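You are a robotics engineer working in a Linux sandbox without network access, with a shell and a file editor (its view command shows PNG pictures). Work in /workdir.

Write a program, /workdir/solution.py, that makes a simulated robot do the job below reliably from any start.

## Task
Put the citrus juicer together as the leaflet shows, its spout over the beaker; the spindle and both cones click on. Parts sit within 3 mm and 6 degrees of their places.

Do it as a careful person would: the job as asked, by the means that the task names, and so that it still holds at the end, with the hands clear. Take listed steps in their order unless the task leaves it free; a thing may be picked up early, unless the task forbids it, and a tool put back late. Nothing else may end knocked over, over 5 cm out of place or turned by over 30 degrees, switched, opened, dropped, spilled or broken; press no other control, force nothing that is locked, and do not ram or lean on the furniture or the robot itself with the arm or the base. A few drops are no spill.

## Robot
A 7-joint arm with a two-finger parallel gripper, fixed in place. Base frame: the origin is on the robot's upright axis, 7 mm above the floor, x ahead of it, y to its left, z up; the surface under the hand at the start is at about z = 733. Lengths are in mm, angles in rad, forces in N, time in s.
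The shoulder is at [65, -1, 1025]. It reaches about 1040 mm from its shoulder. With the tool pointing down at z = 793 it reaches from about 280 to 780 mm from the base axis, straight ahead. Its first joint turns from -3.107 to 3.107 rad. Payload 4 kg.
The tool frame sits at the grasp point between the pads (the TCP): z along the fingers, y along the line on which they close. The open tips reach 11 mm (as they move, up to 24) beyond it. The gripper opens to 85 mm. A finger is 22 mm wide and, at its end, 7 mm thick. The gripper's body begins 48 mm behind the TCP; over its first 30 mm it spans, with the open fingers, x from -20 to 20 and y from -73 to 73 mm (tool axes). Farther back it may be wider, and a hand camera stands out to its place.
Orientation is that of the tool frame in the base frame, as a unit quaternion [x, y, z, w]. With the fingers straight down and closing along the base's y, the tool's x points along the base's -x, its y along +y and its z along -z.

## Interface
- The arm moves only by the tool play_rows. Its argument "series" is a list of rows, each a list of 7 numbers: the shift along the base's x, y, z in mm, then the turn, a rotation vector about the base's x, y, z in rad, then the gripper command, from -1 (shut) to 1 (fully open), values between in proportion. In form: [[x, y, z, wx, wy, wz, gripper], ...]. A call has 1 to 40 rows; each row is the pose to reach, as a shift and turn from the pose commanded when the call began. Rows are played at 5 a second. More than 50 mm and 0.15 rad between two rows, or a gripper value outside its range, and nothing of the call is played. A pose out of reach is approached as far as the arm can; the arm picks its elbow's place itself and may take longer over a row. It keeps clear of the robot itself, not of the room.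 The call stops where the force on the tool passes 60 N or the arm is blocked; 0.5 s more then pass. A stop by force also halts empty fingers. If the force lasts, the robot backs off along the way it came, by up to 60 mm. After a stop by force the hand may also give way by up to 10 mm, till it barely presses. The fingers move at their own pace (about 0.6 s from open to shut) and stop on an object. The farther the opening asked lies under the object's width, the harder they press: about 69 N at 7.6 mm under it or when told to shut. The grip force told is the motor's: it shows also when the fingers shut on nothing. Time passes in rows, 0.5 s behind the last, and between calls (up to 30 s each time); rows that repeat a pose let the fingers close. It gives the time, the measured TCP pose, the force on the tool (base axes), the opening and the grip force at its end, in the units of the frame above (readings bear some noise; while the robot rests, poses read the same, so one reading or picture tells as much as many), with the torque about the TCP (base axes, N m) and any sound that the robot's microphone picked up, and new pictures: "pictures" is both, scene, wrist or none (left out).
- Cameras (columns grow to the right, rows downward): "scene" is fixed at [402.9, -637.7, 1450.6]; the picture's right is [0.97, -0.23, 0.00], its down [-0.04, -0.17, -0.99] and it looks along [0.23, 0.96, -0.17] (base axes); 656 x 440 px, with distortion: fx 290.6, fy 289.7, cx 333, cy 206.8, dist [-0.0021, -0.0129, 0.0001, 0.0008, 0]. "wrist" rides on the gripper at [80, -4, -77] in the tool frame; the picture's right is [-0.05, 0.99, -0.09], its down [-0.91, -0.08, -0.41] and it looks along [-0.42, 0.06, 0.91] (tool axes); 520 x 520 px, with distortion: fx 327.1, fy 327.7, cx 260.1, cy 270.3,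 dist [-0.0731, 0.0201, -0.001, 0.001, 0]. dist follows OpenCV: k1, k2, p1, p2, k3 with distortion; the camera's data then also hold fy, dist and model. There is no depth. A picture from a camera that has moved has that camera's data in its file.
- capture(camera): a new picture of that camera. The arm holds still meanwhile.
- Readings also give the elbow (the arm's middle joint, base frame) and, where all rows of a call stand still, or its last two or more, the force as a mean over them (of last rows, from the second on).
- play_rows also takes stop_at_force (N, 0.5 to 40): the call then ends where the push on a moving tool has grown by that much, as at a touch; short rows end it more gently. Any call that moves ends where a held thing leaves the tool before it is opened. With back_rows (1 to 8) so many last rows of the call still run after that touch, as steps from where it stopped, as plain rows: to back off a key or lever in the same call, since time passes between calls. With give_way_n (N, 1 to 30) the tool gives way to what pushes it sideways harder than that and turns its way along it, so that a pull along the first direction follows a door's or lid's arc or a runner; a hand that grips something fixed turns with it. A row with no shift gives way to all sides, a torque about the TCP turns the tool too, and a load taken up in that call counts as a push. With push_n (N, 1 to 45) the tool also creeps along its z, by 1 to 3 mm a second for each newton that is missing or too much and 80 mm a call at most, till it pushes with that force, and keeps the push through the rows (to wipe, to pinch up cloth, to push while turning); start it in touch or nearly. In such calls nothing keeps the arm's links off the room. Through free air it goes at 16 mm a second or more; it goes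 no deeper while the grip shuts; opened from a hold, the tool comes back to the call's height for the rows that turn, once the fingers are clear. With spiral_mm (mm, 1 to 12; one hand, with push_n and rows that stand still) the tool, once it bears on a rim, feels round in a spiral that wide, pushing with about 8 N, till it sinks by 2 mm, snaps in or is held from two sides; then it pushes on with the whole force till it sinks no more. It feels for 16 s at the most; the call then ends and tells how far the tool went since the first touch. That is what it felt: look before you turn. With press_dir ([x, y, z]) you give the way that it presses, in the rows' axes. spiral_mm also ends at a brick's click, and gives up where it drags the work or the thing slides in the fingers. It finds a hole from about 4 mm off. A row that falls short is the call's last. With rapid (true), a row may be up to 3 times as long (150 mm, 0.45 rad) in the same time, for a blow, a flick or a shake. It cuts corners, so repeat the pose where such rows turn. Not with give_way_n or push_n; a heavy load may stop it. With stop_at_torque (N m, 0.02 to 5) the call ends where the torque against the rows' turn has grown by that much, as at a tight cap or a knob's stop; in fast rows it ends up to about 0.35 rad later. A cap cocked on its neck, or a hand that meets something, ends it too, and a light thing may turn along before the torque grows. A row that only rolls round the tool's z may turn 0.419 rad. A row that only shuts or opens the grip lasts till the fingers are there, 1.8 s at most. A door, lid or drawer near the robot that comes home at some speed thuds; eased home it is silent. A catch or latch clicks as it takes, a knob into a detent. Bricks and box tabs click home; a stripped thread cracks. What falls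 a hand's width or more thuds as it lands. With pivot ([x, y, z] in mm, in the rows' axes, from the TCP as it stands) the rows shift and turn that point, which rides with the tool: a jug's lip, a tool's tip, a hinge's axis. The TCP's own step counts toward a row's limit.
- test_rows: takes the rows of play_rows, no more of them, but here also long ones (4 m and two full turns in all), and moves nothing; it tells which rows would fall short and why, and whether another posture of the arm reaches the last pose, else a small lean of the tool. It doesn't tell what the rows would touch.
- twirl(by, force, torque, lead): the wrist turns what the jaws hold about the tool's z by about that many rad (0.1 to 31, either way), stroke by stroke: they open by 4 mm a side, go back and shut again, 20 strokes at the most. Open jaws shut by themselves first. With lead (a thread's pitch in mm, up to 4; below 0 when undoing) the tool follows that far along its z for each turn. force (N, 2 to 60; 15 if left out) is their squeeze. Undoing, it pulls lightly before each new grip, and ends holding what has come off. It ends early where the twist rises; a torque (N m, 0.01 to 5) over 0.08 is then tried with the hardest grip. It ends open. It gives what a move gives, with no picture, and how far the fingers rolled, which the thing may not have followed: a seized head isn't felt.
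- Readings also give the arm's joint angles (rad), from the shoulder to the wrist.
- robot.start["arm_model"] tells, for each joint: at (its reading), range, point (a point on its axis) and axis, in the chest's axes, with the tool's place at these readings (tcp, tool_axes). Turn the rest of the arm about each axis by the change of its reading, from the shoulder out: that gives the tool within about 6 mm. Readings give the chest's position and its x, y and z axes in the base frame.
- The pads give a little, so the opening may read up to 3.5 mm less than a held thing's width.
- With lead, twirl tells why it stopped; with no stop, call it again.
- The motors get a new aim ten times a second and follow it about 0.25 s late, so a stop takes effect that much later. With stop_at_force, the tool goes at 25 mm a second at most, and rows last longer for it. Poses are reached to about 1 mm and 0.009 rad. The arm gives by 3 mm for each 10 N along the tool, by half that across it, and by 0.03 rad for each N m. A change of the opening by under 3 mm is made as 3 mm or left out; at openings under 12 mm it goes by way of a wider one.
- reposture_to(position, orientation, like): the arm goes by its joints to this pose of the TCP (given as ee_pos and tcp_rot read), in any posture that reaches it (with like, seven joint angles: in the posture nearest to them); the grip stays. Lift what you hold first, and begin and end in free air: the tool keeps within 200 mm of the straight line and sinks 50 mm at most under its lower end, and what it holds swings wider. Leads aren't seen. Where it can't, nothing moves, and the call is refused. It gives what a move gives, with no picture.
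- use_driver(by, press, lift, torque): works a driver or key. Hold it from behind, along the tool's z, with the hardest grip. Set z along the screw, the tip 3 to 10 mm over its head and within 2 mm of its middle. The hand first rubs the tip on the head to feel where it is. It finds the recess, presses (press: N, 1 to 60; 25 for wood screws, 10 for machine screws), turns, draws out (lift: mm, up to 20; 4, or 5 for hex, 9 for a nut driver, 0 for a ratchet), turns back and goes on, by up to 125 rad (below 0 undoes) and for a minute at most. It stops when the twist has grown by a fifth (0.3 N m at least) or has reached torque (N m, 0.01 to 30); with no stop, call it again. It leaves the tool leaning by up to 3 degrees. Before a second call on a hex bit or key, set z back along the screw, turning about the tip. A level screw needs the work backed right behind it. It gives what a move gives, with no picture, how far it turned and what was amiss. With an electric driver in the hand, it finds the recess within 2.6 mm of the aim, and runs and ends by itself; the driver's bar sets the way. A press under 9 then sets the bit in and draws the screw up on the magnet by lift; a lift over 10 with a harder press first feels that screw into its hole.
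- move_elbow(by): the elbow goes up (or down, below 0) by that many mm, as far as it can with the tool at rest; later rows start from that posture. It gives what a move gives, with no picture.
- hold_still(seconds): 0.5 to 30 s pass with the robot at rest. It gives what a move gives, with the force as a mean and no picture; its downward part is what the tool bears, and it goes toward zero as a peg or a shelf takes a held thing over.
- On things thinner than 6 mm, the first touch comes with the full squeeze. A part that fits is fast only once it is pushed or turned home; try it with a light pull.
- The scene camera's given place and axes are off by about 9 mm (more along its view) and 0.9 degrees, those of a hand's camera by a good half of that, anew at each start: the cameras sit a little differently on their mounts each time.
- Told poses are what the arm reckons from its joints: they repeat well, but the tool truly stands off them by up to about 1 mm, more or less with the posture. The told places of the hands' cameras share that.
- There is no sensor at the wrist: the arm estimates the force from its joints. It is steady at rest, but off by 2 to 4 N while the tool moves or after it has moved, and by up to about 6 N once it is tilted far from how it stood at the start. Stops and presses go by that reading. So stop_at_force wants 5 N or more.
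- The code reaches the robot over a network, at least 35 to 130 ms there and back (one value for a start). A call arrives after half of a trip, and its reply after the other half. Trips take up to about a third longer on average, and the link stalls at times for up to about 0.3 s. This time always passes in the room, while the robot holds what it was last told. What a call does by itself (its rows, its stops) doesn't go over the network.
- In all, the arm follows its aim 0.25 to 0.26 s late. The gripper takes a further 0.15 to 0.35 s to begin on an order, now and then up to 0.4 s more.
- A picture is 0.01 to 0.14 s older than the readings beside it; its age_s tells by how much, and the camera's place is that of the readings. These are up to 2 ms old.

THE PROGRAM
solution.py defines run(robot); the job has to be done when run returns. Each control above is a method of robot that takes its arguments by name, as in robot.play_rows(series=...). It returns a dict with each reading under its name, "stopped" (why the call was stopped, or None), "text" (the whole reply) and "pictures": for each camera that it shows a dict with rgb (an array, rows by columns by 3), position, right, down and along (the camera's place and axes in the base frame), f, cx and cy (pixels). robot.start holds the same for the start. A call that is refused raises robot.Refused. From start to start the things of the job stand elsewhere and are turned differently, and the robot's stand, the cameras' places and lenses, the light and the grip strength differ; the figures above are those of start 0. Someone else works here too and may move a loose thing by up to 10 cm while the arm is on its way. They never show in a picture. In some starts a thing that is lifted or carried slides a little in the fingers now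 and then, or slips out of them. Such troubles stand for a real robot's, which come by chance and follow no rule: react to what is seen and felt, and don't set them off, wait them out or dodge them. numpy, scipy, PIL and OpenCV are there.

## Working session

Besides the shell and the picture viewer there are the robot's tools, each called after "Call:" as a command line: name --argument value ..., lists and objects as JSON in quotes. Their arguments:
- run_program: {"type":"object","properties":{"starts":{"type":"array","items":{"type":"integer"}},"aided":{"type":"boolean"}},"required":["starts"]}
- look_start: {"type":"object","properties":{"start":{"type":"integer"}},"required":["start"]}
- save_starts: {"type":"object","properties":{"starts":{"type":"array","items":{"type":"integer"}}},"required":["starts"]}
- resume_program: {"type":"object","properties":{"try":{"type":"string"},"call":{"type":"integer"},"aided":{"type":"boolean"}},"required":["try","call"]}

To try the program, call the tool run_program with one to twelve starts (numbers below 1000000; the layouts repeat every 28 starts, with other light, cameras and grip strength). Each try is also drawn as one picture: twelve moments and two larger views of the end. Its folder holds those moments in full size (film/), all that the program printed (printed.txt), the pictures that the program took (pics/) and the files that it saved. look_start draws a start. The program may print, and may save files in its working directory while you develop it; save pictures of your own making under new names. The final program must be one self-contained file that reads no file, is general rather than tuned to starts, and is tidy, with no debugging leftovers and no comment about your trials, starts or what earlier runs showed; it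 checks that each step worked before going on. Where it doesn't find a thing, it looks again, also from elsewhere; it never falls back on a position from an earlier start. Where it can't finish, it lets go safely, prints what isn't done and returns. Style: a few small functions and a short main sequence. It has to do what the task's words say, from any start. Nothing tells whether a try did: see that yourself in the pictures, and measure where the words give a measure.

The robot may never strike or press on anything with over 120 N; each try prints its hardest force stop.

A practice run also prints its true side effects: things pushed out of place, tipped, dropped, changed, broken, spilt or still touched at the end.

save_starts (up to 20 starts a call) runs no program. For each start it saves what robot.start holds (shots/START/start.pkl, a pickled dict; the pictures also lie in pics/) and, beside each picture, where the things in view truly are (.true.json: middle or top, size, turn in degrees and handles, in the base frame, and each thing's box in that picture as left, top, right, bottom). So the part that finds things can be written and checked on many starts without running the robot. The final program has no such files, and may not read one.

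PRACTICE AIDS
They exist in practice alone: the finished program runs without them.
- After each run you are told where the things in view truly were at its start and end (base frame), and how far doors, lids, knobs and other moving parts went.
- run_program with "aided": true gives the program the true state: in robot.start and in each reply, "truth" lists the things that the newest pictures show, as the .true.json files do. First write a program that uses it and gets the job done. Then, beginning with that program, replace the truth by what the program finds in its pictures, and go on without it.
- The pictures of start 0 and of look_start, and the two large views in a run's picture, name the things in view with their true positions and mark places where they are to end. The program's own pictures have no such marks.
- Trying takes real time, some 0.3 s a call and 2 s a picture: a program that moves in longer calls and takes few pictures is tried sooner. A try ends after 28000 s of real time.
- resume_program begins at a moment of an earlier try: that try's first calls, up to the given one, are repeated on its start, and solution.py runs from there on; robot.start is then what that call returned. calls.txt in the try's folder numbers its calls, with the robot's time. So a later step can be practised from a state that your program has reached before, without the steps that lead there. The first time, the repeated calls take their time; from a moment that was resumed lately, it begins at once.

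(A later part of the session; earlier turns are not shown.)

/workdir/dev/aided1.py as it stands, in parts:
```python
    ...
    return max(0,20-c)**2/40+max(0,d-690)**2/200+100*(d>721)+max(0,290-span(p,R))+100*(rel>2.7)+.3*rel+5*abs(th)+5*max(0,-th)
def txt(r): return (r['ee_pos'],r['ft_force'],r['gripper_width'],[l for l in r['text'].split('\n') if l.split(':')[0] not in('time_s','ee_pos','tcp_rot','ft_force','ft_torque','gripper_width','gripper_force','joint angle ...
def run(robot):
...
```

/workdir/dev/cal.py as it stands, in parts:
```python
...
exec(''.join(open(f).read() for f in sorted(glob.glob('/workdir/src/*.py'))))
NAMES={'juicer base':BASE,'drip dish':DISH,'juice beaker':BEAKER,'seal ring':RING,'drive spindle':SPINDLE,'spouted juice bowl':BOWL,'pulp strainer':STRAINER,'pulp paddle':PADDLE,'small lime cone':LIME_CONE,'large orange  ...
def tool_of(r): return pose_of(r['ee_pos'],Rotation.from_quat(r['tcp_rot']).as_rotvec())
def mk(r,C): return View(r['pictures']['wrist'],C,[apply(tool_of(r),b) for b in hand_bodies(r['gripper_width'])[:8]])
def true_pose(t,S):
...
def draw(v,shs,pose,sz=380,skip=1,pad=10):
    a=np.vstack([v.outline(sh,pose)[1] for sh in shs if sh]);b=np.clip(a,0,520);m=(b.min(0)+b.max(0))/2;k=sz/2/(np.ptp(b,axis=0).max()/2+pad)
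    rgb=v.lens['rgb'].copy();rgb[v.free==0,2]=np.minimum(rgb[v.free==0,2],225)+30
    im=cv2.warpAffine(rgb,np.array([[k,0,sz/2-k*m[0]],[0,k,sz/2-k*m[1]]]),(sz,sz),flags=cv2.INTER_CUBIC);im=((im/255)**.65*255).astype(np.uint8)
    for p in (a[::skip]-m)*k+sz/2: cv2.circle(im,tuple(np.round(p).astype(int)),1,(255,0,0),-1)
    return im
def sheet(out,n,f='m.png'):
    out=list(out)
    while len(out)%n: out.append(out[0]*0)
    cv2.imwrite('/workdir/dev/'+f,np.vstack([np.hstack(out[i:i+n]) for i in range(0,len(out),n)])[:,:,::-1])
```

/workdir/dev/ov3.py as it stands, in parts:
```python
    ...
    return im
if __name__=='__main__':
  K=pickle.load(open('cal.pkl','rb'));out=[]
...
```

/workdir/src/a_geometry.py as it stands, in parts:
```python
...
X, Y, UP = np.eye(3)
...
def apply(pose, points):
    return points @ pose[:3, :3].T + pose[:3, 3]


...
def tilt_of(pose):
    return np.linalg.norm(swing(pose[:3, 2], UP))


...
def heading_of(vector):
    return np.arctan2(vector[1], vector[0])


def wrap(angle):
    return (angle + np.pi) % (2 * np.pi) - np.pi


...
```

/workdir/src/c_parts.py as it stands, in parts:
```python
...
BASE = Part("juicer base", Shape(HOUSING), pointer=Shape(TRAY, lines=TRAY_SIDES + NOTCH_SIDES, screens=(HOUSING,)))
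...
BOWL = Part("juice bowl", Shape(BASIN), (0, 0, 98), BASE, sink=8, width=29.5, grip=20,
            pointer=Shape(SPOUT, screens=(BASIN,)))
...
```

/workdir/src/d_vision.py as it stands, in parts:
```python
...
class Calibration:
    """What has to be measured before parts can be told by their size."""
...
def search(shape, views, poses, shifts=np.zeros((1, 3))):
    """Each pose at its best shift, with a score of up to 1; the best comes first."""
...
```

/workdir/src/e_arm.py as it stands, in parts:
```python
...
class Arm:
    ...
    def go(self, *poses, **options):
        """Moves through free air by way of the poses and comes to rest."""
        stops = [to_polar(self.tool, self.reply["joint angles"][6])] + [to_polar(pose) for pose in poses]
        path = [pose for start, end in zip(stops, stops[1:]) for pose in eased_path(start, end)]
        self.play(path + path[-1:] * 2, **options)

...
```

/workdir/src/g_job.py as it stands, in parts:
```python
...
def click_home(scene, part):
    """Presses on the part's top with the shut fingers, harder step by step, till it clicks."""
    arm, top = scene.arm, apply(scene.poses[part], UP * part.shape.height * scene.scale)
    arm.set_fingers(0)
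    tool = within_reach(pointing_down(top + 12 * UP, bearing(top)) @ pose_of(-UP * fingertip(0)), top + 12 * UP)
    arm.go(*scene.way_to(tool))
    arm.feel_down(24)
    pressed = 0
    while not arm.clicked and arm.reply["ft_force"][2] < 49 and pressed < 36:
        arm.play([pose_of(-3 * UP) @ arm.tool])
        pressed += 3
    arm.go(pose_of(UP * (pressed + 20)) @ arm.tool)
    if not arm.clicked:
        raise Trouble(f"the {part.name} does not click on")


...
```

```bash
cd /workdir/dev && cat > an.py <<'E'
from cal import *
import re
BY={p.name:p for p in NAMES.values()};TN={p.name:n for n,p in NAMES.items()}
STD=('time_s','ee_pos','tcp_rot','ft_force','ft_torque','gripper_width','gripper_force','joint angles','elbow','chest position','chest axes',"joints allow a turn about the tool's z of",'mean force')
def load(s): return pickle.load(open(sorted(glob.glob(f'/workdir/runs/*{"" if "_" in str(s) else "_start"}{s}/log.pkl'))[-1],'rb'))
HH={'dust cover':86}
def err(r,name,pose,S):
    t=[t for t in r.get('truth',[]) if t['name']==TN[name]]
    if not t: return None
    t=t[0];p=BY[name];c=apply(pose,S*np.array([37.5 if p is BASE else 15 if p is BOWL else 0,0,HH.get(name,p.shape.height)/2]))
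    y=tool_of(r)[:3,1];e=c-t['centre'];x=np.cross(UP,y)
    return np.array([e@x,e@y,e[2],np.degrees(tilt_of(pose)),t['tilt'],np.degrees(wrap(heading_of(pose[:,0])-np.radians(t['yaw']-90))) if p in(BASE,BOWL) else 0])
def f(a,d=1): return '-' if a is None else '['+' '.join(f'{v:.{d}f}' for v in a)+']'
def show(s,pat):
    L=load(s)
    for i,r in enumerate(L):
        w=[x for x in r['where'] if x not in('play','go','fit','<listcomp>','<genexpr>')];tag=f"{i} {r['part'][-8:]} {'/'.join(w[::-1])}"
        if not re.search(pat,tag): continue
        st=r.get('state');o=[tag,f(r['ee_pos']),f(r['ft_force'],0),f"w{r['gripper_width']}/{r['gripper_force']:.0f}"]
        if r['pictures'] and st and i:
            S=st['cal'][1]
            if st['held']: o+=['held',f(err(r,st['held'],tool_of(r)@st['in_hand'],S)),f"{st['held_score'] or 0:.2f}",'guide',f(err(r,BY[st['held']].guide.name,st['poses'][BY[st['held']].guide.name],S))]
            elif st['checked']: c=st['checked'];o+=[f'chk {c[0]:.2f}',f((c[1]-c[2])[:3,3]),f(err(r,r['part'],c[1],S))]
            elif r['part'] in st['poses']: o+=['err',f(err(r,r['part'],st['poses'][r['part']],S))]
        o+=[re.sub('the force on the tool changed.*','touch',l)[:200] for l in r['text'].split('\n') if l.split(':')[0] not in STD and i]
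        print(*o)
def pics(s,pat,sz=320):
    out=[]
    for i,r in enumerate(load(s)):
        w=[x for x in r['where'] if x not in('play','go','fit','look')];tag=f"{i} {r['part'][-8:]} {'/'.join(w[::-1])}"
        if not r['pictures'] or not re.search(pat,tag): continue
        st=r['state'];v=mk(r,Calibration(*st['cal']));p=BY.get(r['part']);P=tool_of(r)@st['in_hand'] if st['held'] else st['checked'][1] if st['checked'] else st['poses'].get(r['part'])
        im=draw(v,[p.shape,p.pointer],P,sz,2,40) if P is not None and sz>0 else cv2.resize(v.lens['rgb'],(abs(sz),abs(sz)),interpolation=cv2.INTER_AREA)
        out.append(cv2.putText(im,f'{s} '+tag,(3,14),0,.45,(255,255,0),1))
    return out
if __name__=='__main__':
    if len(sys.argv)>3: sheet([im for s in sys.argv[1].split(',') for im in pics(s,sys.argv[2],int(sys.argv[4]))],int(sys.argv[3]))
    else:
        for s in sys.argv[1].split(','): print('#',s);show(s,sys.argv[2])
E
python an.py 136 'look$|feel|set_fing' | grep -v survey | cut -c1-220; python an.py 120 '^1[23]'; python -c "
from an import *
for r in load(120)[8:]: print(r['joint angles'])
print(load(120)[-1]['text'])"
```

```text
# 136
16 rip dish locate/views_of/look_down/look [620.5 449.3 956.4] [-2 0 1] w85.1/0 err [-0.2 0.9 -0.9 0.0 0.0 0.0]
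17 rip dish pick_up/look [654.6 469.6 783.9] [-1 0 1] w72.0/0 err [-0.8 0.5 -0.9 0.0 0.0 0.0]
19 rip dish pick_up/feel_down [655.3 470.5 760.7] [-1 0 0] w72.4/0
20 rip dish pick_up/set_fingers [655.2 470.4 760.9] [-2 0 -0] w57.2/25
21 rip dish line_up/look [366.7 392.4 898.0] [1 2 -0] w57.2/24 held [-0.2 -0.5 -0.6 0.4 0.0 0.0] 0.49 guide [-0.0 0.5 -0.5 0.0 0.0 0.3]
23 rip dish lower_into_seat/feel_down [399.0 441.2 781.0] [-2 1 1] w57.2/25
26 rip dish lower_into_seat/feel_down [398.5 441.6 767.5] [-0 -1 0] w57.2/25 stopped in row 15: touch
27 rip dish let_go/set_fingers [398.5 441.6 767.5] [-0 -1 -0] w72.4/0
29 rip dish check_seated/look [366.7 392.9 909.7] [-0 1 -0] w72.4/0 chk 0.67 [-1.3 -0.3 9.3] [-1.5 -0.6 7.7 0.6 0.0 0.0]
30 e beaker locate/views_of/look_down/look [393.3 236.8 956.4] [-3 0 -1] w85.1/0 err [-0.2 0.3 -0.7 0.0 0.0 0.0]
31 e beaker pick_up/look [429.8 259.5 831.0] [-0 0 0] w66.4/0 err [-0.4 0.4 -0.7 0.0 0.0 0.0]
33 e beaker pick_up/feel_down [431.7 259.2 793.7] [-2 1 0] w66.4/0
34 e beaker pick_up/set_fingers [431.7 259.2 793.9] [-2 1 0] w51.7/19
35 e beaker line_up/look [370.2 398.1 930.9] [-0 -1 -1] w51.7/19 held [-0.2 -0.3 -0.3 0.4 0.0 0.0] 0.51 guide [-0.5 0.2 -1.6 0.0 0.0 0.0]
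37 e beaker lower_into_seat/feel_down [401.5 444.5 824.4] [-2 -2 1] w51.7/19
40 e beaker lower_into_seat/feel_down [401.4 444.6 804.3] [-1 -1 2] w51.7/20 stopped in row 18: touch
41 e beaker let_go/set_fingers [401.3 444.5 804.2] [-1 -1 1] w66.4/0
43 e beaker check_seated/look [369.9 398.5 909.5] [-0 0 -1] w66.4/0 chk 0.65 [-0.1 -0.2 -1.5] [0.0 -0.1 -3.0 0.1 0.0 0.0]
44 eal ring locate/views_of/look_down/look [248.8 388.7 955.6] [-0 -2 -0] w85.1/0 err [-0.3 0.1 -0.8 0.0 0.0 0.0]
45 eal ring pick_up/look [272.3 425.3 780.7] [-0 -1 2] w49.1/0 err [-0.5 -0.1 -0.8 0.0 0.0 0.0]
47 eal ring pick_up/feel_down [271.8 426.4 756.9] [-0 1 0] w49.1/0
48 eal ring pick_up/set_fingers [271.2 426.2 757.5] [-1 1 -0] w28.8/1
49  set_fingers [271.2 426.2 757.0] [-1 1 0] w48.8/0
50 eal ring locate/views_of/look_down/look [248.3 388.0 956.3] [0 0 -1] w85.1/0 err [0.0 0.1 -0.8 0.0 0.0 0.0]
51 eal ring pick_up/look [271.7 425.4 779.6] [0 0 1] w49.1/0 err [-0.1 0.1 -0.8 0.0 0.0 0.0]
53 eal ring pick_up/feel_down [271.0 426.6 757.7] [-0 -1 1] w49.1/0
54 eal ring pick_up/set_fingers [270.8 426.7 758.2] [-2 -0 -1] w29.5/2
55  set_fingers [270.8 426.7 758.2] [-2 -0 -1] w49.1/0
56 eal ring locate/views_of/look_down/look [247.9 388.2 955.7] [1 0 1] w85.1/0 err [-0.6 0.8 -0.8 0.0 0.0 0.0]
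57 eal ring pick_up/look [270.8 425.5 780.1] [0 1 1] w49.1/0 err [-0.7 0.7 -0.8 0.0 0.0 0.0]
59 eal ring pick_up/feel_down [270.2 426.5 757.1] [-1 1 1] w49.1/0
60 eal ring pick_up/set_fingers [270.6 426.3 757.6] [-0 -0 1] w28.8/1
61  set_fingers [270.6 426.3 757.6] [-0 -0 1] w48.8/0
62  spindle locate/views_of/look_down/look [503.9 265.4 960.0] [0 1 0] w85.1/0 err [0.5 0.2 -1.0 0.0 0.0 0.0]
63  spindle pick_up/look [543.8 283.9 855.3] [-0 -0 -0] w25.9/0 err [1.1 -0.0 -1.0 0.0 0.0 0.0]
65  spindle pick_up/feel_down [545.2 284.9 810.8] [1 -0 1] w25.9/0
66  spindle pick_up/set_fingers [545.2 284.7 810.6] [1 -0 1] w11.2/25
67  spindle line_up/look [428.8 486.5 944.0] [1 1 -0] w11.2/25 held [0.6 0.4 -0.5 0.3 0.0 0.0] 0.34 guide [-0.4 0.2 -0.5 0.0 0.0 0.3]
69  spindle lower_into_seat/feel_down [453.6 522.7 927.0] [0 1 0] w11.2/25
72  spindle lower_into_seat/feel_down [453.6 523.6 902.8] [0 -1 2] w11.2/25 stopped in row 22: touch
73  spindle let_go/set_fingers [453.6 523.6 902.8] [0 -0 1] w25.9/0
75  spindle check_seated/look [428.9 486.4 972.5] [1 -0 -1] w25.9/0 chk 0.46 [0.1 0.2 3.2] [0.5 0.4 1.2 0.3 0.0 0.0]
76  spindle click_home/set_fingers [429.0 486.5 972.4] [1 -0 -1] w0.0/19
78  spindle click_home/feel_down [453.6 522.8 932.2] [0 0 1] w0.0/20 stopped in row 10: touch
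87 ice bowl locate/views_of/look_down/look [708.1 261.9 955.8] [-1 -0 1] w85.1/0 err [0.4 0.6 -0.6 0.0 0.0 -1.1]
88 ice bowl locate/views_of/look_down/look [615.3 272.3 956.3] [1 0 3] w85.1/0 err [0.4 0.7 -0.6 0.0 0.0 -1.1]
89 ice bowl locate/views_of/look_down/look [648.8 189.1 956.5] [0 0 -1] w85.1/0 err [-0.2 -0.0 -0.6 0.0 0.0 -1.4]
90 ice bowl pick_up/look [699.2 254.1 826.6] [-1 0 -1] w42.5/0 err [-0.4 -0.1 -0.6 0.0 0.0 -1.4]
92 ice bowl pick_up/feel_down [699.0 254.0 775.3] [-0 1 1] w42.5/0
93 ice bowl pick_up/set_fingers [698.9 253.9 775.3] [-1 0 -0] w28.4/25
94 ice bowl line_up/look [399.5 466.1 974.9] [1 -2 -2] w28.4/25 held [-0.2 0.0 -0.1 0.5 0.0 -0.8] 0.34 guide [0.1 0.5 -0.5 0.0 0.0 0.3]
96 ice bowl lower_into_seat/feel_down [453.7 523.6 885.7] [-1 0 -1] w28.4/25
99 ice bowl lower_into_seat/feel_down [454.1 523.2 869.9] [-0 -0 1] w28.4/25 stopped in row 16: touch
100 ice bowl let_go/set_fingers [454.1 523.2 869.9] [-1 0 1] w42.8/0
102 ice bowl check_seated/look [400.0 466.0 971.8] [1 1 -1] w42.8/0 chk 0.56 [-0.1 -0.1 -0.3] [0.2 -0.0 -0.9 0.2 0.0 -1.4]
103 strainer locate/views_of/look_down/look [253.6 627.1 956.3] [1 -0 0] w85.1/0 err [-0.3 -0.1 -1.1 0.0 0.0 0.0]
104 strainer pick_up/look [316.4 628.5 796.4] [-0 1 1] w23.6/0 err [-0.5 -0.8 -1.1 0.0 0.0 0.0]
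106 strainer pick_up/feel_down [315.4 629.4 764.6] [-0 -0 0] w23.6/0
107 strainer pick_up/set_fingers [315.4 629.5 765.1] [-0 -1 1] w10.1/25
108 strainer line_up/look [441.6 424.6 964.6] [-0 1 -1] w10.1/24 held [-0.0 0.2 -0.5 1.7 2.0 0.0] 0.42 guide [0.3 -0.3 -0.7 0.0 0.0 -1.4]
110 strainer lower_into_seat/feel_down [497.2 483.1 923.7] [-2 -0 0] w10.1/25
113 strainer lower_into_seat/feel_down [496.9 482.8 894.2] [0 -0 1] w10.1/25 stopped in row 24: touch
114 strainer let_go/set_fingers [496.9 482.9 894.4] [0 0 0] w23.9/0
116 strainer check_seated/look [441.3 425.6 971.1] [1 -0 -1] w23.6/0 chk 0.57 [0.1 -0.0 0.6] [-0.3 -0.0 -0.7 0.0 0.0 0.0]
117 p paddle locate/views_of/look_down/look [475.9 99.4 956.4] [-0 1 2] w85.1/0
118 p paddle locate/sweep/look_down/look [513.6 63.3 1099.1] [0 -1 -1] w85.1/0
119 p paddle locate/sweep/look_down/look [454.2 233.4 1099.4] [-0 -0 1] w85.1/0
120 p paddle locate/sweep/look_down/look [331.7 367.4 1099.4] [-0 1 0] w85.1/0
121 p paddle locate/sweep/look_down/look [168.0 444.1 1098.9] [2 0 1] w85.1/0
122 p paddle locate/sweep/look_down/look [-1.2 451.5 1099.5] [2 1 -0] w85.1/0 err [-0.0 0.2 -0.9 0.0 0.0 0.0]
123 p paddle locate/views_of/look_down/look [475.0 99.3 955.8] [0 1 -0] w85.1/0
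124 p paddle locate/sweep/look_down/look [682.8 84.4 1099.0] [-2 1 -0] w85.1/0
125 p paddle locate/sweep/look_down/look [600.7 319.3 1099.7] [0 -1 2] w85.1/0
126 p paddle locate/sweep/look_down/look [434.3 504.0 1099.6] [1 0 2] w85.1/0
127 p paddle locate/sweep/look_down/look [207.8 608.6 1099.0] [-0 -0 1] w85.1/0
128 p paddle locate/sweep/look_down/look [-22.5 620.5 1099.7] [0 -0 -1] w85.1/0 err [0.4 -0.1 -0.9 0.0 0.0 0.0]
129 p paddle locate/views_of/look_down/look [475.2 99.3 955.2] [0 1 1] w85.1/0
130 p paddle locate/sweep/look_down/look [414.8 49.9 1099.9] [-1 0 1] w85.1/0
131 p paddle locate/sweep/look_down/look [367.5 183.1 1099.2] [0 0 1] w85.1/0
132 p paddle locate/sweep/look_down/look [271.6 287.1 1099.1] [1 1 0] w85.1/0
133 p paddle locate/sweep/look_down/look [143.2 347.0 1099.5] [3 0 1] w85.1/0
134 p paddle locate/sweep/look_down/look [13.0 352.7 1099.6] [1 0 -0] w85.1/0 err [-0.4 0.3 -0.9 0.0 0.0 0.0]
135 p paddle locate/views_of/look_down/look [475.2 98.5 956.5] [0 1 0] w85.1/0 err [0.2 0.3 -0.9 0.0 0.0 0.0]
136 p paddle pick_up/look [519.9 105.4 784.6] [-0 0 2] w39.6/0 err [-0.4 0.0 -0.9 0.0 0.0 0.0]
138 p paddle pick_up/feel_down [518.3 104.6 757.5] [0 0 2] w39.6/0
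139 p paddle pick_up/set_fingers [518.3 104.7 757.6] [0 -0 2] w23.9/25
140 p paddle line_up/look [426.8 483.4 956.7] [0 -1 -1] w23.9/24 held [-0.2 0.1 0.1 0.6 0.0 0.0] 0.41 guide [0.6 0.4 -1.0 0.0 0.0 0.0]
142 p paddle lower_into_seat/feel_down [453.3 522.8 940.1] [2 -0 0] w23.9/25
145 p paddle lower_into_seat/feel_down [453.0 522.4 892.8] [0 -0 1] w23.9/25 stopped in row 37: touch
146 p paddle let_go/set_fingers [453.0 522.5 892.8] [0 -0 1] w39.2/0
148 p paddle check_seated/look [426.1 482.9 971.2] [0 2 -0] w39.2/0 chk 0.45 [-0.1 -0.1 -1.2] [-0.8 0.0 -1.5 0.2 0.0 0.0]
149 ime cone locate/views_of/look_down/look [295.7 276.5 956.0] [0 0 -1] w85.1/0 err [-0.2 1.0 -1.3 0.0 0.0 0.0]
150 ime cone pick_up/look [327.4 306.6 810.8] [1 -1 0] w55.3/0 err [-0.3 0.8 -1.3 0.0 0.0 0.0]
152 ime cone pick_up/feel_down [327.9 306.4 756.7] [0 -0 1] w55.3/0
153 ime cone pick_up/set_fingers [327.7 306.1 756.4] [0 -0 1] w39.2/24
154 ime cone line_up/look [424.4 479.6 955.9] [1 -2 -2] w39.2/24 held [0.3 0.8 0.1 0.5 0.0 0.0] 0.47 guide [0.6 0.5 -1.0 0.0 0.0 0.0]
156 ime cone lower_into_seat/feel_down [453.7 522.6 938.5] [0 -0 0] w39.2/25
159 ime cone lower_into_seat/feel_down [453.9 523.1 927.2] [1 -1 -1] w39.2/25 stopped in row 12: touch
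160 ime cone lower_into_seat/feel_down [453.8 523.2 906.7] [0 -2 2] w39.2/25 stopped in row 20: touch
161 ime cone let_go/set_fingers [453.8 523.2 906.7] [0 -1 1] w54.4/0
163 ime cone check_seated/look [424.1 479.2 989.2] [1 -0 -1] w54.4/0 chk 0.56 [0.0 -0.0 1.1] [0.2 -0.4 -0.1 0.0 0.0 0.0]
164 ime cone click_home/set_fingers [424.2 479.2 989.1] [1 -0 -1] w0.0/19
166 ime cone click_home/feel_down [453.8 523.5 948.1] [-2 -1 -0] w0.0/15 stopped in row 11: touch
179 nge cone locate/views_of/look_down/look [591.8 362.2 956.0] [-0 2 0] w85.1/0 err [-0.4 -0.1 -0.6 0.0 0.0 0.0]
180 nge cone pick_up/look [629.6 382.7 821.2] [1 0 1] w70.4/0 err [-0.5 -0.2 -0.6 0.0 0.0 0.0]
182 nge cone pick_up/feel_down [629.3 382.9 753.9] [1 -0 2] w70.4/0
183 nge cone pick_up/set_fingers [629.2 382.9 753.9] [1 -0 2] w55.6/25
184 nge cone line_up/look [421.9 475.8 970.0] [2 0 -0] w55.6/26 held [0.2 0.0 -0.0 0.4 0.0 0.0] 0.44 guide [0.3 0.4 -0.2 0.0 0.0 0.0]
186 nge cone lower_into_seat/feel_down [453.0 522.1 930.3] [-2 1 1] w55.6/24
189 nge cone lower_into_seat/feel_down [453.4 523.0 904.2] [-1 0 1] w55.6/25 stopped in row 23: touch
190 nge cone lower_into_seat/feel_down [453.5 523.1 904.2] [-1 -1 -0] w55.6/25 stopped in row 7: touch
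191 nge cone let_go/set_fingers [453.4 523.0 903.9] [1 1 -0] w70.7/0
193 nge cone check_seated/look [421.5 475.0 1002.7] [2 2 -2] w70.7/0 chk 0.39 [-0.0 -0.0 0.7] [-0.2 -0.2 -0.7 0.3 0.0 0.0]
194 nge cone click_home/set_fingers [421.4 475.1 1002.7] [2 1 -0] w0.0/14
196 nge cone click_home/feel_down [454.5 523.2 962.1] [1 -0 0] w0.0/14 stopped in row 11: touch
208 st cover locate/views_of/look_down/look [845.4 50.2 955.7] [0 -1 1] w85.1/0
209 st cover locate/sweep/look_down/look [514.3 62.7 1099.5] [0 0 -1] w85.1/0
210 st cover locate/sweep/look_down/look [453.5 233.7 1098.7] [0 -0 0] w85.1/0
211 st cover locate/sweep/look_down/look [332.0 368.2 1100.1] [1 0 0] w85.1/0
212 st cover locate/sweep/look_down/look [167.5 443.9 1098.7] [1 -1 0] w85.1/0
213 st cover locate/sweep/look_down/look [-0.5 451.3 1099.3] [1 2 -0] w85.1/0 err [-0.3 0.8 -1.0 0.0 0.0 0.0]
214 st cover locate/views_of/look_down/look [399.3 711.5 956.5] [-0 -1 1] w85.1/0 err [-0.4 0.7 -1.0 0.0 0.0 0.0]
215 st cover pick_up/look [418.8 740.5 855.8] [-1 1 -0] w37.6/0 err [-0.1 0.9 -1.0 0.0 0.0 0.0]
217 st cover pick_up/feel_down [417.9 741.0 827.3] [0 0 1] w37.6/0
218 st cover pick_up/set_fingers [418.0 741.0 827.7] [1 -1 1] w23.6/25
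219 st cover line_up/look [405.3 451.6 1050.9] [-1 0 -1] w23.6/25 held [0.0 0.6 -1.7 0.6 0.0 0.0] 0.38 guide [0.3 0.6 -1.3 0.0 0.0 0.0]
221 st cover lower_into_seat/feel_down [449.2 516.5 991.4] [0 -1 -1] w23.6/25
224 st cover lower_into_seat/feel_down [449.5 517.5 975.2] [-1 -0 1] w23.6/25 stopped in row 16: touch
225 st cover let_go/set_fingers [449.5 517.6 975.2] [-1 -1 -0] w37.6/0
227 st cover check_seated/look [405.8 451.4 1032.5] [0 2 1] w37.6/0 chk 0.61 [-1.2 -2.0 6.1] [-2.1 0.4 5.2 0.6 0.0 0.0]
# 120
12  survey/look [446.9 -245.4 982.6] [-0 -4 -0] w85.2/0
13  survey/look [361.9 -193.7 945.2] [1 -3 -1] w85.2/0 out of reach, approached as far as the arm can: row 9 (row 9: joint 4 at its end (1 is at the shoulder); short by 6.0 mm and 0.035 rad)
[0.264, 0.051, -1.356, 1.831, 0.077, 0.747, -0.049]
[-1.084, 0.935, -1.211, 1.211, 0.749, 1.557, 1.958]
[-1.14, 0.935, -1.204, 1.218, 0.768, 1.553, 2.021]
[-1.695, 0.777, -1.234, 1.443, 0.302, 1.285, 1.292]
[-0.96, 0.56, -0.654, 1.433, 0.323, 1.354, -0.274]
[-2.239, 0.058, -1.618, 2.531, -0.003, -0.047, 0.093]
time_s: 56.1
ee_pos: [361.9, -193.7, 945.2]
tcp_rot: [0.91, -0.258, 0.314, 0.087]
ft_force: [1.4, -3.4, -0.9]
ft_torque: [0.33, 0.29, 0.08]
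gripper_width: 85.2
gripper_force: 0.0
joint angles: [-2.239, 0.058, -1.618, 2.531, -0.003, -0.047, 0.093]
elbow: [39.0, -7.0, 1445.0]
out of reach, approached as far as the arm can: row 9 (row 9: joint 4 at its end (1 is at the shoulder); short by 6.0 mm and 0.035 rad)
joints allow a turn about the tool's z of: [4.538, -4.189]
chest position: [0.0, -0.2, 1024.7]
chest axes: [[1.0, 0.0, 0.0], [0.0, 1.0, 0.0], [0.0, 0.0, 1.0]]
```

```bash
cd /workdir && wc -l src/* && cat src/a_geometry.py src/b_shapes.py src/c_parts.py
```

```text
   86 src/a_geometry.py
   70 src/b_shapes.py
   60 src/c_parts.py
  180 src/d_vision.py
  124 src/e_arm.py
  173 src/f_scene.py
  182 src/g_job.py
  875 total
"""Puts the citrus juicer together in the order of its leaflet.

Every part is modelled as solids of revolution and is found by matching their edges and colour
in the hand camera's pictures. Lengths are in mm, angles in rad, poses are 4x4 matrices.
"""
from dataclasses import dataclass

import cv2
import numpy as np
from scipy.optimize import least_squares
from scipy.spatial.transform import Rotation

X, Y, UP = np.eye(3)


class Trouble(Exception):
    """A step did not work."""


# ---------------------------------------------------------------- geometry

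def pose_of(shift=(0, 0, 0), turn=(0, 0, 0)):
    pose = np.eye(4)
    pose[:3, :3] = cv2.Rodrigues(np.array(turn, float))[0]
    pose[:3, 3] = shift
    return pose


def turned(pose, turn, about=None):
    about = pose[:3, 3] if about is None else about
    return pose_of(about, turn) @ pose_of(-about) @ pose


def raised_to(pose, height):
    return pose_of(UP * max(height - pose[2, 3], 0)) @ pose


def apply(pose, points):
    return points @ pose[:3, :3].T + pose[:3, 3]


def turn_between(start, end):
    return Rotation.from_matrix(end[:3, :3] @ start[:3, :3].T).as_rotvec()


def swing(start, end):
    """The shortest turn that takes one unit vector to another."""
    normal = np.cross(start, end)
    sine = np.linalg.norm(normal)
    return normal / max(sine, 1e-9) * np.arctan2(sine, start @ end)


def tilt_of(pose):
    return np.linalg.norm(swing(pose[:3, 2], UP))


def level(heading):
    return np.array([np.cos(heading), np.sin(heading), np.zeros_like(heading)]).T


def heading_of(vector):
    return np.arctan2(vector[1], vector[0])


def wrap(angle):
    return (angle + np.pi) % (2 * np.pi) - np.pi


def all_round(count):
    return np.arange(count) * 2 * np.pi / count


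def apart(one, other):
    return np.linalg.norm(one[:2, 3] - other[:2, 3])


def grid(half, step):
    """Level shifts that fill a square."""
    ticks = np.arange(-(half // step), half // step + 1) * step
    return np.array([(x, y, 0) for x in ticks for y in ticks], float)


def ramp(value, low, high):
    return np.clip((value - low) / (high - low), 0, 1)


# ---------------------------------------------------------------- the parts

class Solid:
    """A solid of revolution, given by its anticlockwise outline of (radius, height) corners."""

    def __init__(self, colour, *corners, shift=(0, 0, 0), turn=(0, 0, 0)):
        self.colour, self.pose, self.radius = colour, pose_of(shift, turn), max(corners)[0]
        self.inverse = np.linalg.inv(self.pose)
        corners = np.array(corners, float)
        sides = np.roll(corners, -1, 0) - corners
        lengths = np.linalg.norm(sides, axis=1)
        slopes = sides / lengths[:, None]
        self.rings = np.array([(*corner, angle, *before, *after)
                               for corner, before, after in zip(corners, np.roll(slopes, 1, 0), slopes)
                               for angle in all_round(int(10 * corner[0] ** 0.5))])
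        counts = np.ceil(2 * lengths / self.radius ** 0.5)
        self.wall = np.array([(*(corner + side * (step + 0.5) / count), *slope)
                              for corner, side, slope, count in zip(corners, sides, slopes, counts)
                              for step in np.arange(count)])
        section = cv2.fillPoly(np.zeros((260, 160), np.uint8), [np.int32(corners * 2 + (0.5, 4.5))], 1)
        self.section = cv2.erode(section, np.ones((3, 3))) > 0
        inside = np.argwhere(self.section) / 2 - (2, 0)
        z, r = inside[np.linspace(0, len(inside) - 1, 30).astype(int)].T
        self.core = self.points(r, z, 2.4 * np.arange(30))
        self.hull = self.points(*np.repeat(corners, 16, 0).T, np.tile(all_round(16), len(corners)))

    def points(self, r, z, angle):
        return apply(self.pose, level(angle) * r[:, None] + UP * z[:, None])

    def contains(self, points):
        points = apply(self.inverse, points)
        rows = np.clip(points[..., 2] * 2 + 4.5, 0, 259).astype(int)
        columns = np.clip(np.hypot(points[..., 0], points[..., 1]) * 2 + 0.5, 0, 159).astype(int)
        return self.section[rows, columns]

    def edges(self, eye):
        """Short strokes along the creases, and along the silhouette as seen from eye."""
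        eye = apply(self.inverse, eye)
        r, z, angle = self.rings.T[:3]
        sight = np.c_[z - eye[2], level(angle) @ eye - r]
        before, after = self.rings[:, 3:5], self.rings[:, 5:]
        edge = ((before * after).sum(1) < 0.7) | ((before * sight).sum(1) * (after * sight).sum(1) < 0)
        r, z, angle = self.rings[edge, :3].T
        strokes = [(self.points(r, z, angle), self.points(r, z, angle + 0.01))]
        r, z, dr, dz = self.wall.T
        cosine = (dz * r - dr * (z - eye[2])) / (dz * np.hypot(*eye[:2]) + 1e-9)
        r, z, dr, dz, cosine = np.c_[self.wall, cosine][(abs(cosine) < 1) & (r > 0)].T
        for angle in (heading_of(eye) + np.arccos(cosine), heading_of(eye) - np.arccos(cosine)):
            strokes.append((self.points(r, z, angle), self.points(r + dr, z + dz, angle)))
        return np.concatenate(strokes, 1)


class Shape:
    """Solids and straight edges that are fixed to each other; those behind the screens don't show."""

    def __init__(self, *solids, lines=(), screens=()):
        self.solids, self.screens = solids, solids + screens
        beads = [np.linspace(*line, int(5 + np.linalg.norm(np.subtract(*line)) / 4)) for line in lines]
        self.strokes = [(line[:-1], line[1:]) for line in beads]
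        self.hull = np.vstack([solid.hull for solid in solids])
        self.radius, self.height = solids[0].radius, self.hull[:, 2].max()

    def edges(self, eye):
        strokes = np.concatenate([solid.edges(eye) for solid in self.solids] + self.strokes, 1)
        rays = eye - strokes[0]
        rays /= np.linalg.norm(rays, axis=1)[:, None]
        steps = strokes[0][:, None] + rays[:, None] * np.linspace(1, 12, 56)[:, None] ** 2
        return strokes[:, ~np.any([solid.contains(steps).any(1) for solid in self.screens], axis=0)]


@dataclass(eq=False)
class Part:
    """A part at the nominal size. Its frame is in the middle of its foot."""
    name: str
    shape: Shape
    seat: tuple = (0, 0, 0)     # where it belongs, in the frame of the base
    guide: "Part" = None        # the part that it is lined up with
    sink: float = 0             # how deep it goes in
    width: float = 0            # between the fingers
    grip: float = 0             # height of the fingertips
    offset: float = 0           # of the grip from the axis
    squeeze: float = 85         # how far under the width the fingers are asked to go
    clicks: bool = False
    pointer: Shape = None       # what stands out from the round shape along x
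    seated: Shape = None        # what shows of it in the juicer, if not all


HOUSING = Solid("blue", (0, 0), (59, 0), (60, 82), (55.7, 98), (55.7, 106), (51.5, 106), (51.5, 98),
                (11, 98), (11, 116), (7, 116), (7, 98), (0, 98))
TRAY = Solid("black", (0, 0), (37, 0), (37, 6), (34.5, 6), (34.5, 11.5), (31.5, 11.5), (31.5, 6), (0, 6), shift=98 * X)
TRAY_SIDES = [((14, 58 * y, 6), (106, 36 * y, 6)) for y in (1, -1)]
NOTCH_SIDES = [((51.5, 7.1 * y, 106), (55.5, 7.7 * y, 106)) for y in (1, -1)]
PAN = Solid("pale", (0, 0), (30, 0), (30, 16), (27.3, 16), (27, 4), (0, 4))
CUP = Solid("green", (0, 0), (23.8, 0), (27, 66), (25, 66), (22, 4), (0, 4))
SEAL = Solid("orange", (12, 0), (18, 0), (18, 10), (12, 10))
BLOCK = Solid("wood", (14, 20), (22, 20), (22, 24), (14, 24))
BASIN = Solid("pale", (12, 10), (46, 10), (46, 0), (50, 0), (50, 10), (64, 10), (64, 58), (61, 58), (61, 14),
              (14.7, 14), (14.7, 42), (11.7, 42))
SPOUT = Solid("pale", (0, 0), (5.5, 0), (5.5, 27), (4, 31), (0, 33), shift=(61.5, 0, 20), turn=1.72 * Y)
SIEVE = Solid("pale", (15.6, 0), (59.5, 0), (60, 23), (66, 23), (66, 26), (57.3, 26), (56.7, 3), (15.6, 3))
HUB = Solid("black", (7, 0), (13, 0), (13, 14), (7, 14))
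BLADES = [Solid("black", (0, 12), (3, 12), (3, 50), (0, 50), shift=7 * UP, turn=x * np.pi / 2 * Y) for x in (1, -1)]
SMALL_DOME = Solid("green", (0, 0), (20.8, 0), (20.8, 9.5), (17.7, 19.5), (12, 30.5), (6.4, 38), (2, 42), (0, 42))
LARGE_DOME = Solid("orange", (0, 0), (28.8, 0), (28.8, 12.6), (23, 30), (17, 41), (8, 51.6), (2.5, 56), (0, 56))
BRIM = Solid("pale", (55.5, 6), (64, 6), (64, 9), (55.5, 9))
KNOB = Solid("pale", (0, 68), (11.5, 68), (11.5, 85), (0, 85))


def stem(above):
    return Solid("black", (0, above), (6, above), (6, 82), (0, 82))


BASE = Part("juicer base", Shape(HOUSING), pointer=Shape(TRAY, lines=TRAY_SIDES + NOTCH_SIDES, screens=(HOUSING,)))
DISH = Part("drip dish", Shape(PAN), (98, 0, 6.5), BASE, sink=5, width=60, grip=7)
BEAKER = Part("juice beaker", Shape(CUP), (98, 0, 10.5), DISH, sink=12, width=54, grip=42, squeeze=6)
RING = Part("seal ring", Shape(SEAL), (0, 0, 98), BASE, sink=18, width=36, grip=2, squeeze=5)
SPINDLE = Part("drive spindle", Shape(stem(0)), (0, 0, 98), BASE, sink=18, width=12, grip=52, clicks=True,
               seated=Shape(stem(56)))
BOWL = Part("juice bowl", Shape(BASIN), (0, 0, 98), BASE, sink=8, width=29.5, grip=20,
            pointer=Shape(SPOUT, screens=(BASIN,)))
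STRAINER = Part("pulp strainer", Shape(SIEVE), (0, 0, 133), BOWL, sink=23, width=10, grip=8, offset=61.3)
PADDLE = Part("pulp paddle", Shape(HUB), (0, 0, 140), SPINDLE, sink=40, width=26, grip=2,
              pointer=Shape(*BLADES, screens=(HUB,)))
LIME_CONE = Part("lime cone", Shape(SMALL_DOME), (0, 0, 155), SPINDLE, sink=25, width=42, grip=2, clicks=True)
ORANGE_CONE = Part("orange cone", Shape(LARGE_DOME), (0, 0, 155), LIME_CONE, sink=20, width=58, grip=2, clicks=True)
COVER = Part("dust cover", Shape(BRIM, KNOB), (0, 0, 153), STRAINER, sink=6, width=24, grip=71)
LEAFLET_ORDER = [DISH, BEAKER, RING, SPINDLE, BOWL, STRAINER, PADDLE, LIME_CONE, ORANGE_CONE, COVER]
SPINDLE_IN_BLOCK = Shape(stem(24), screens=(BLOCK,))
```

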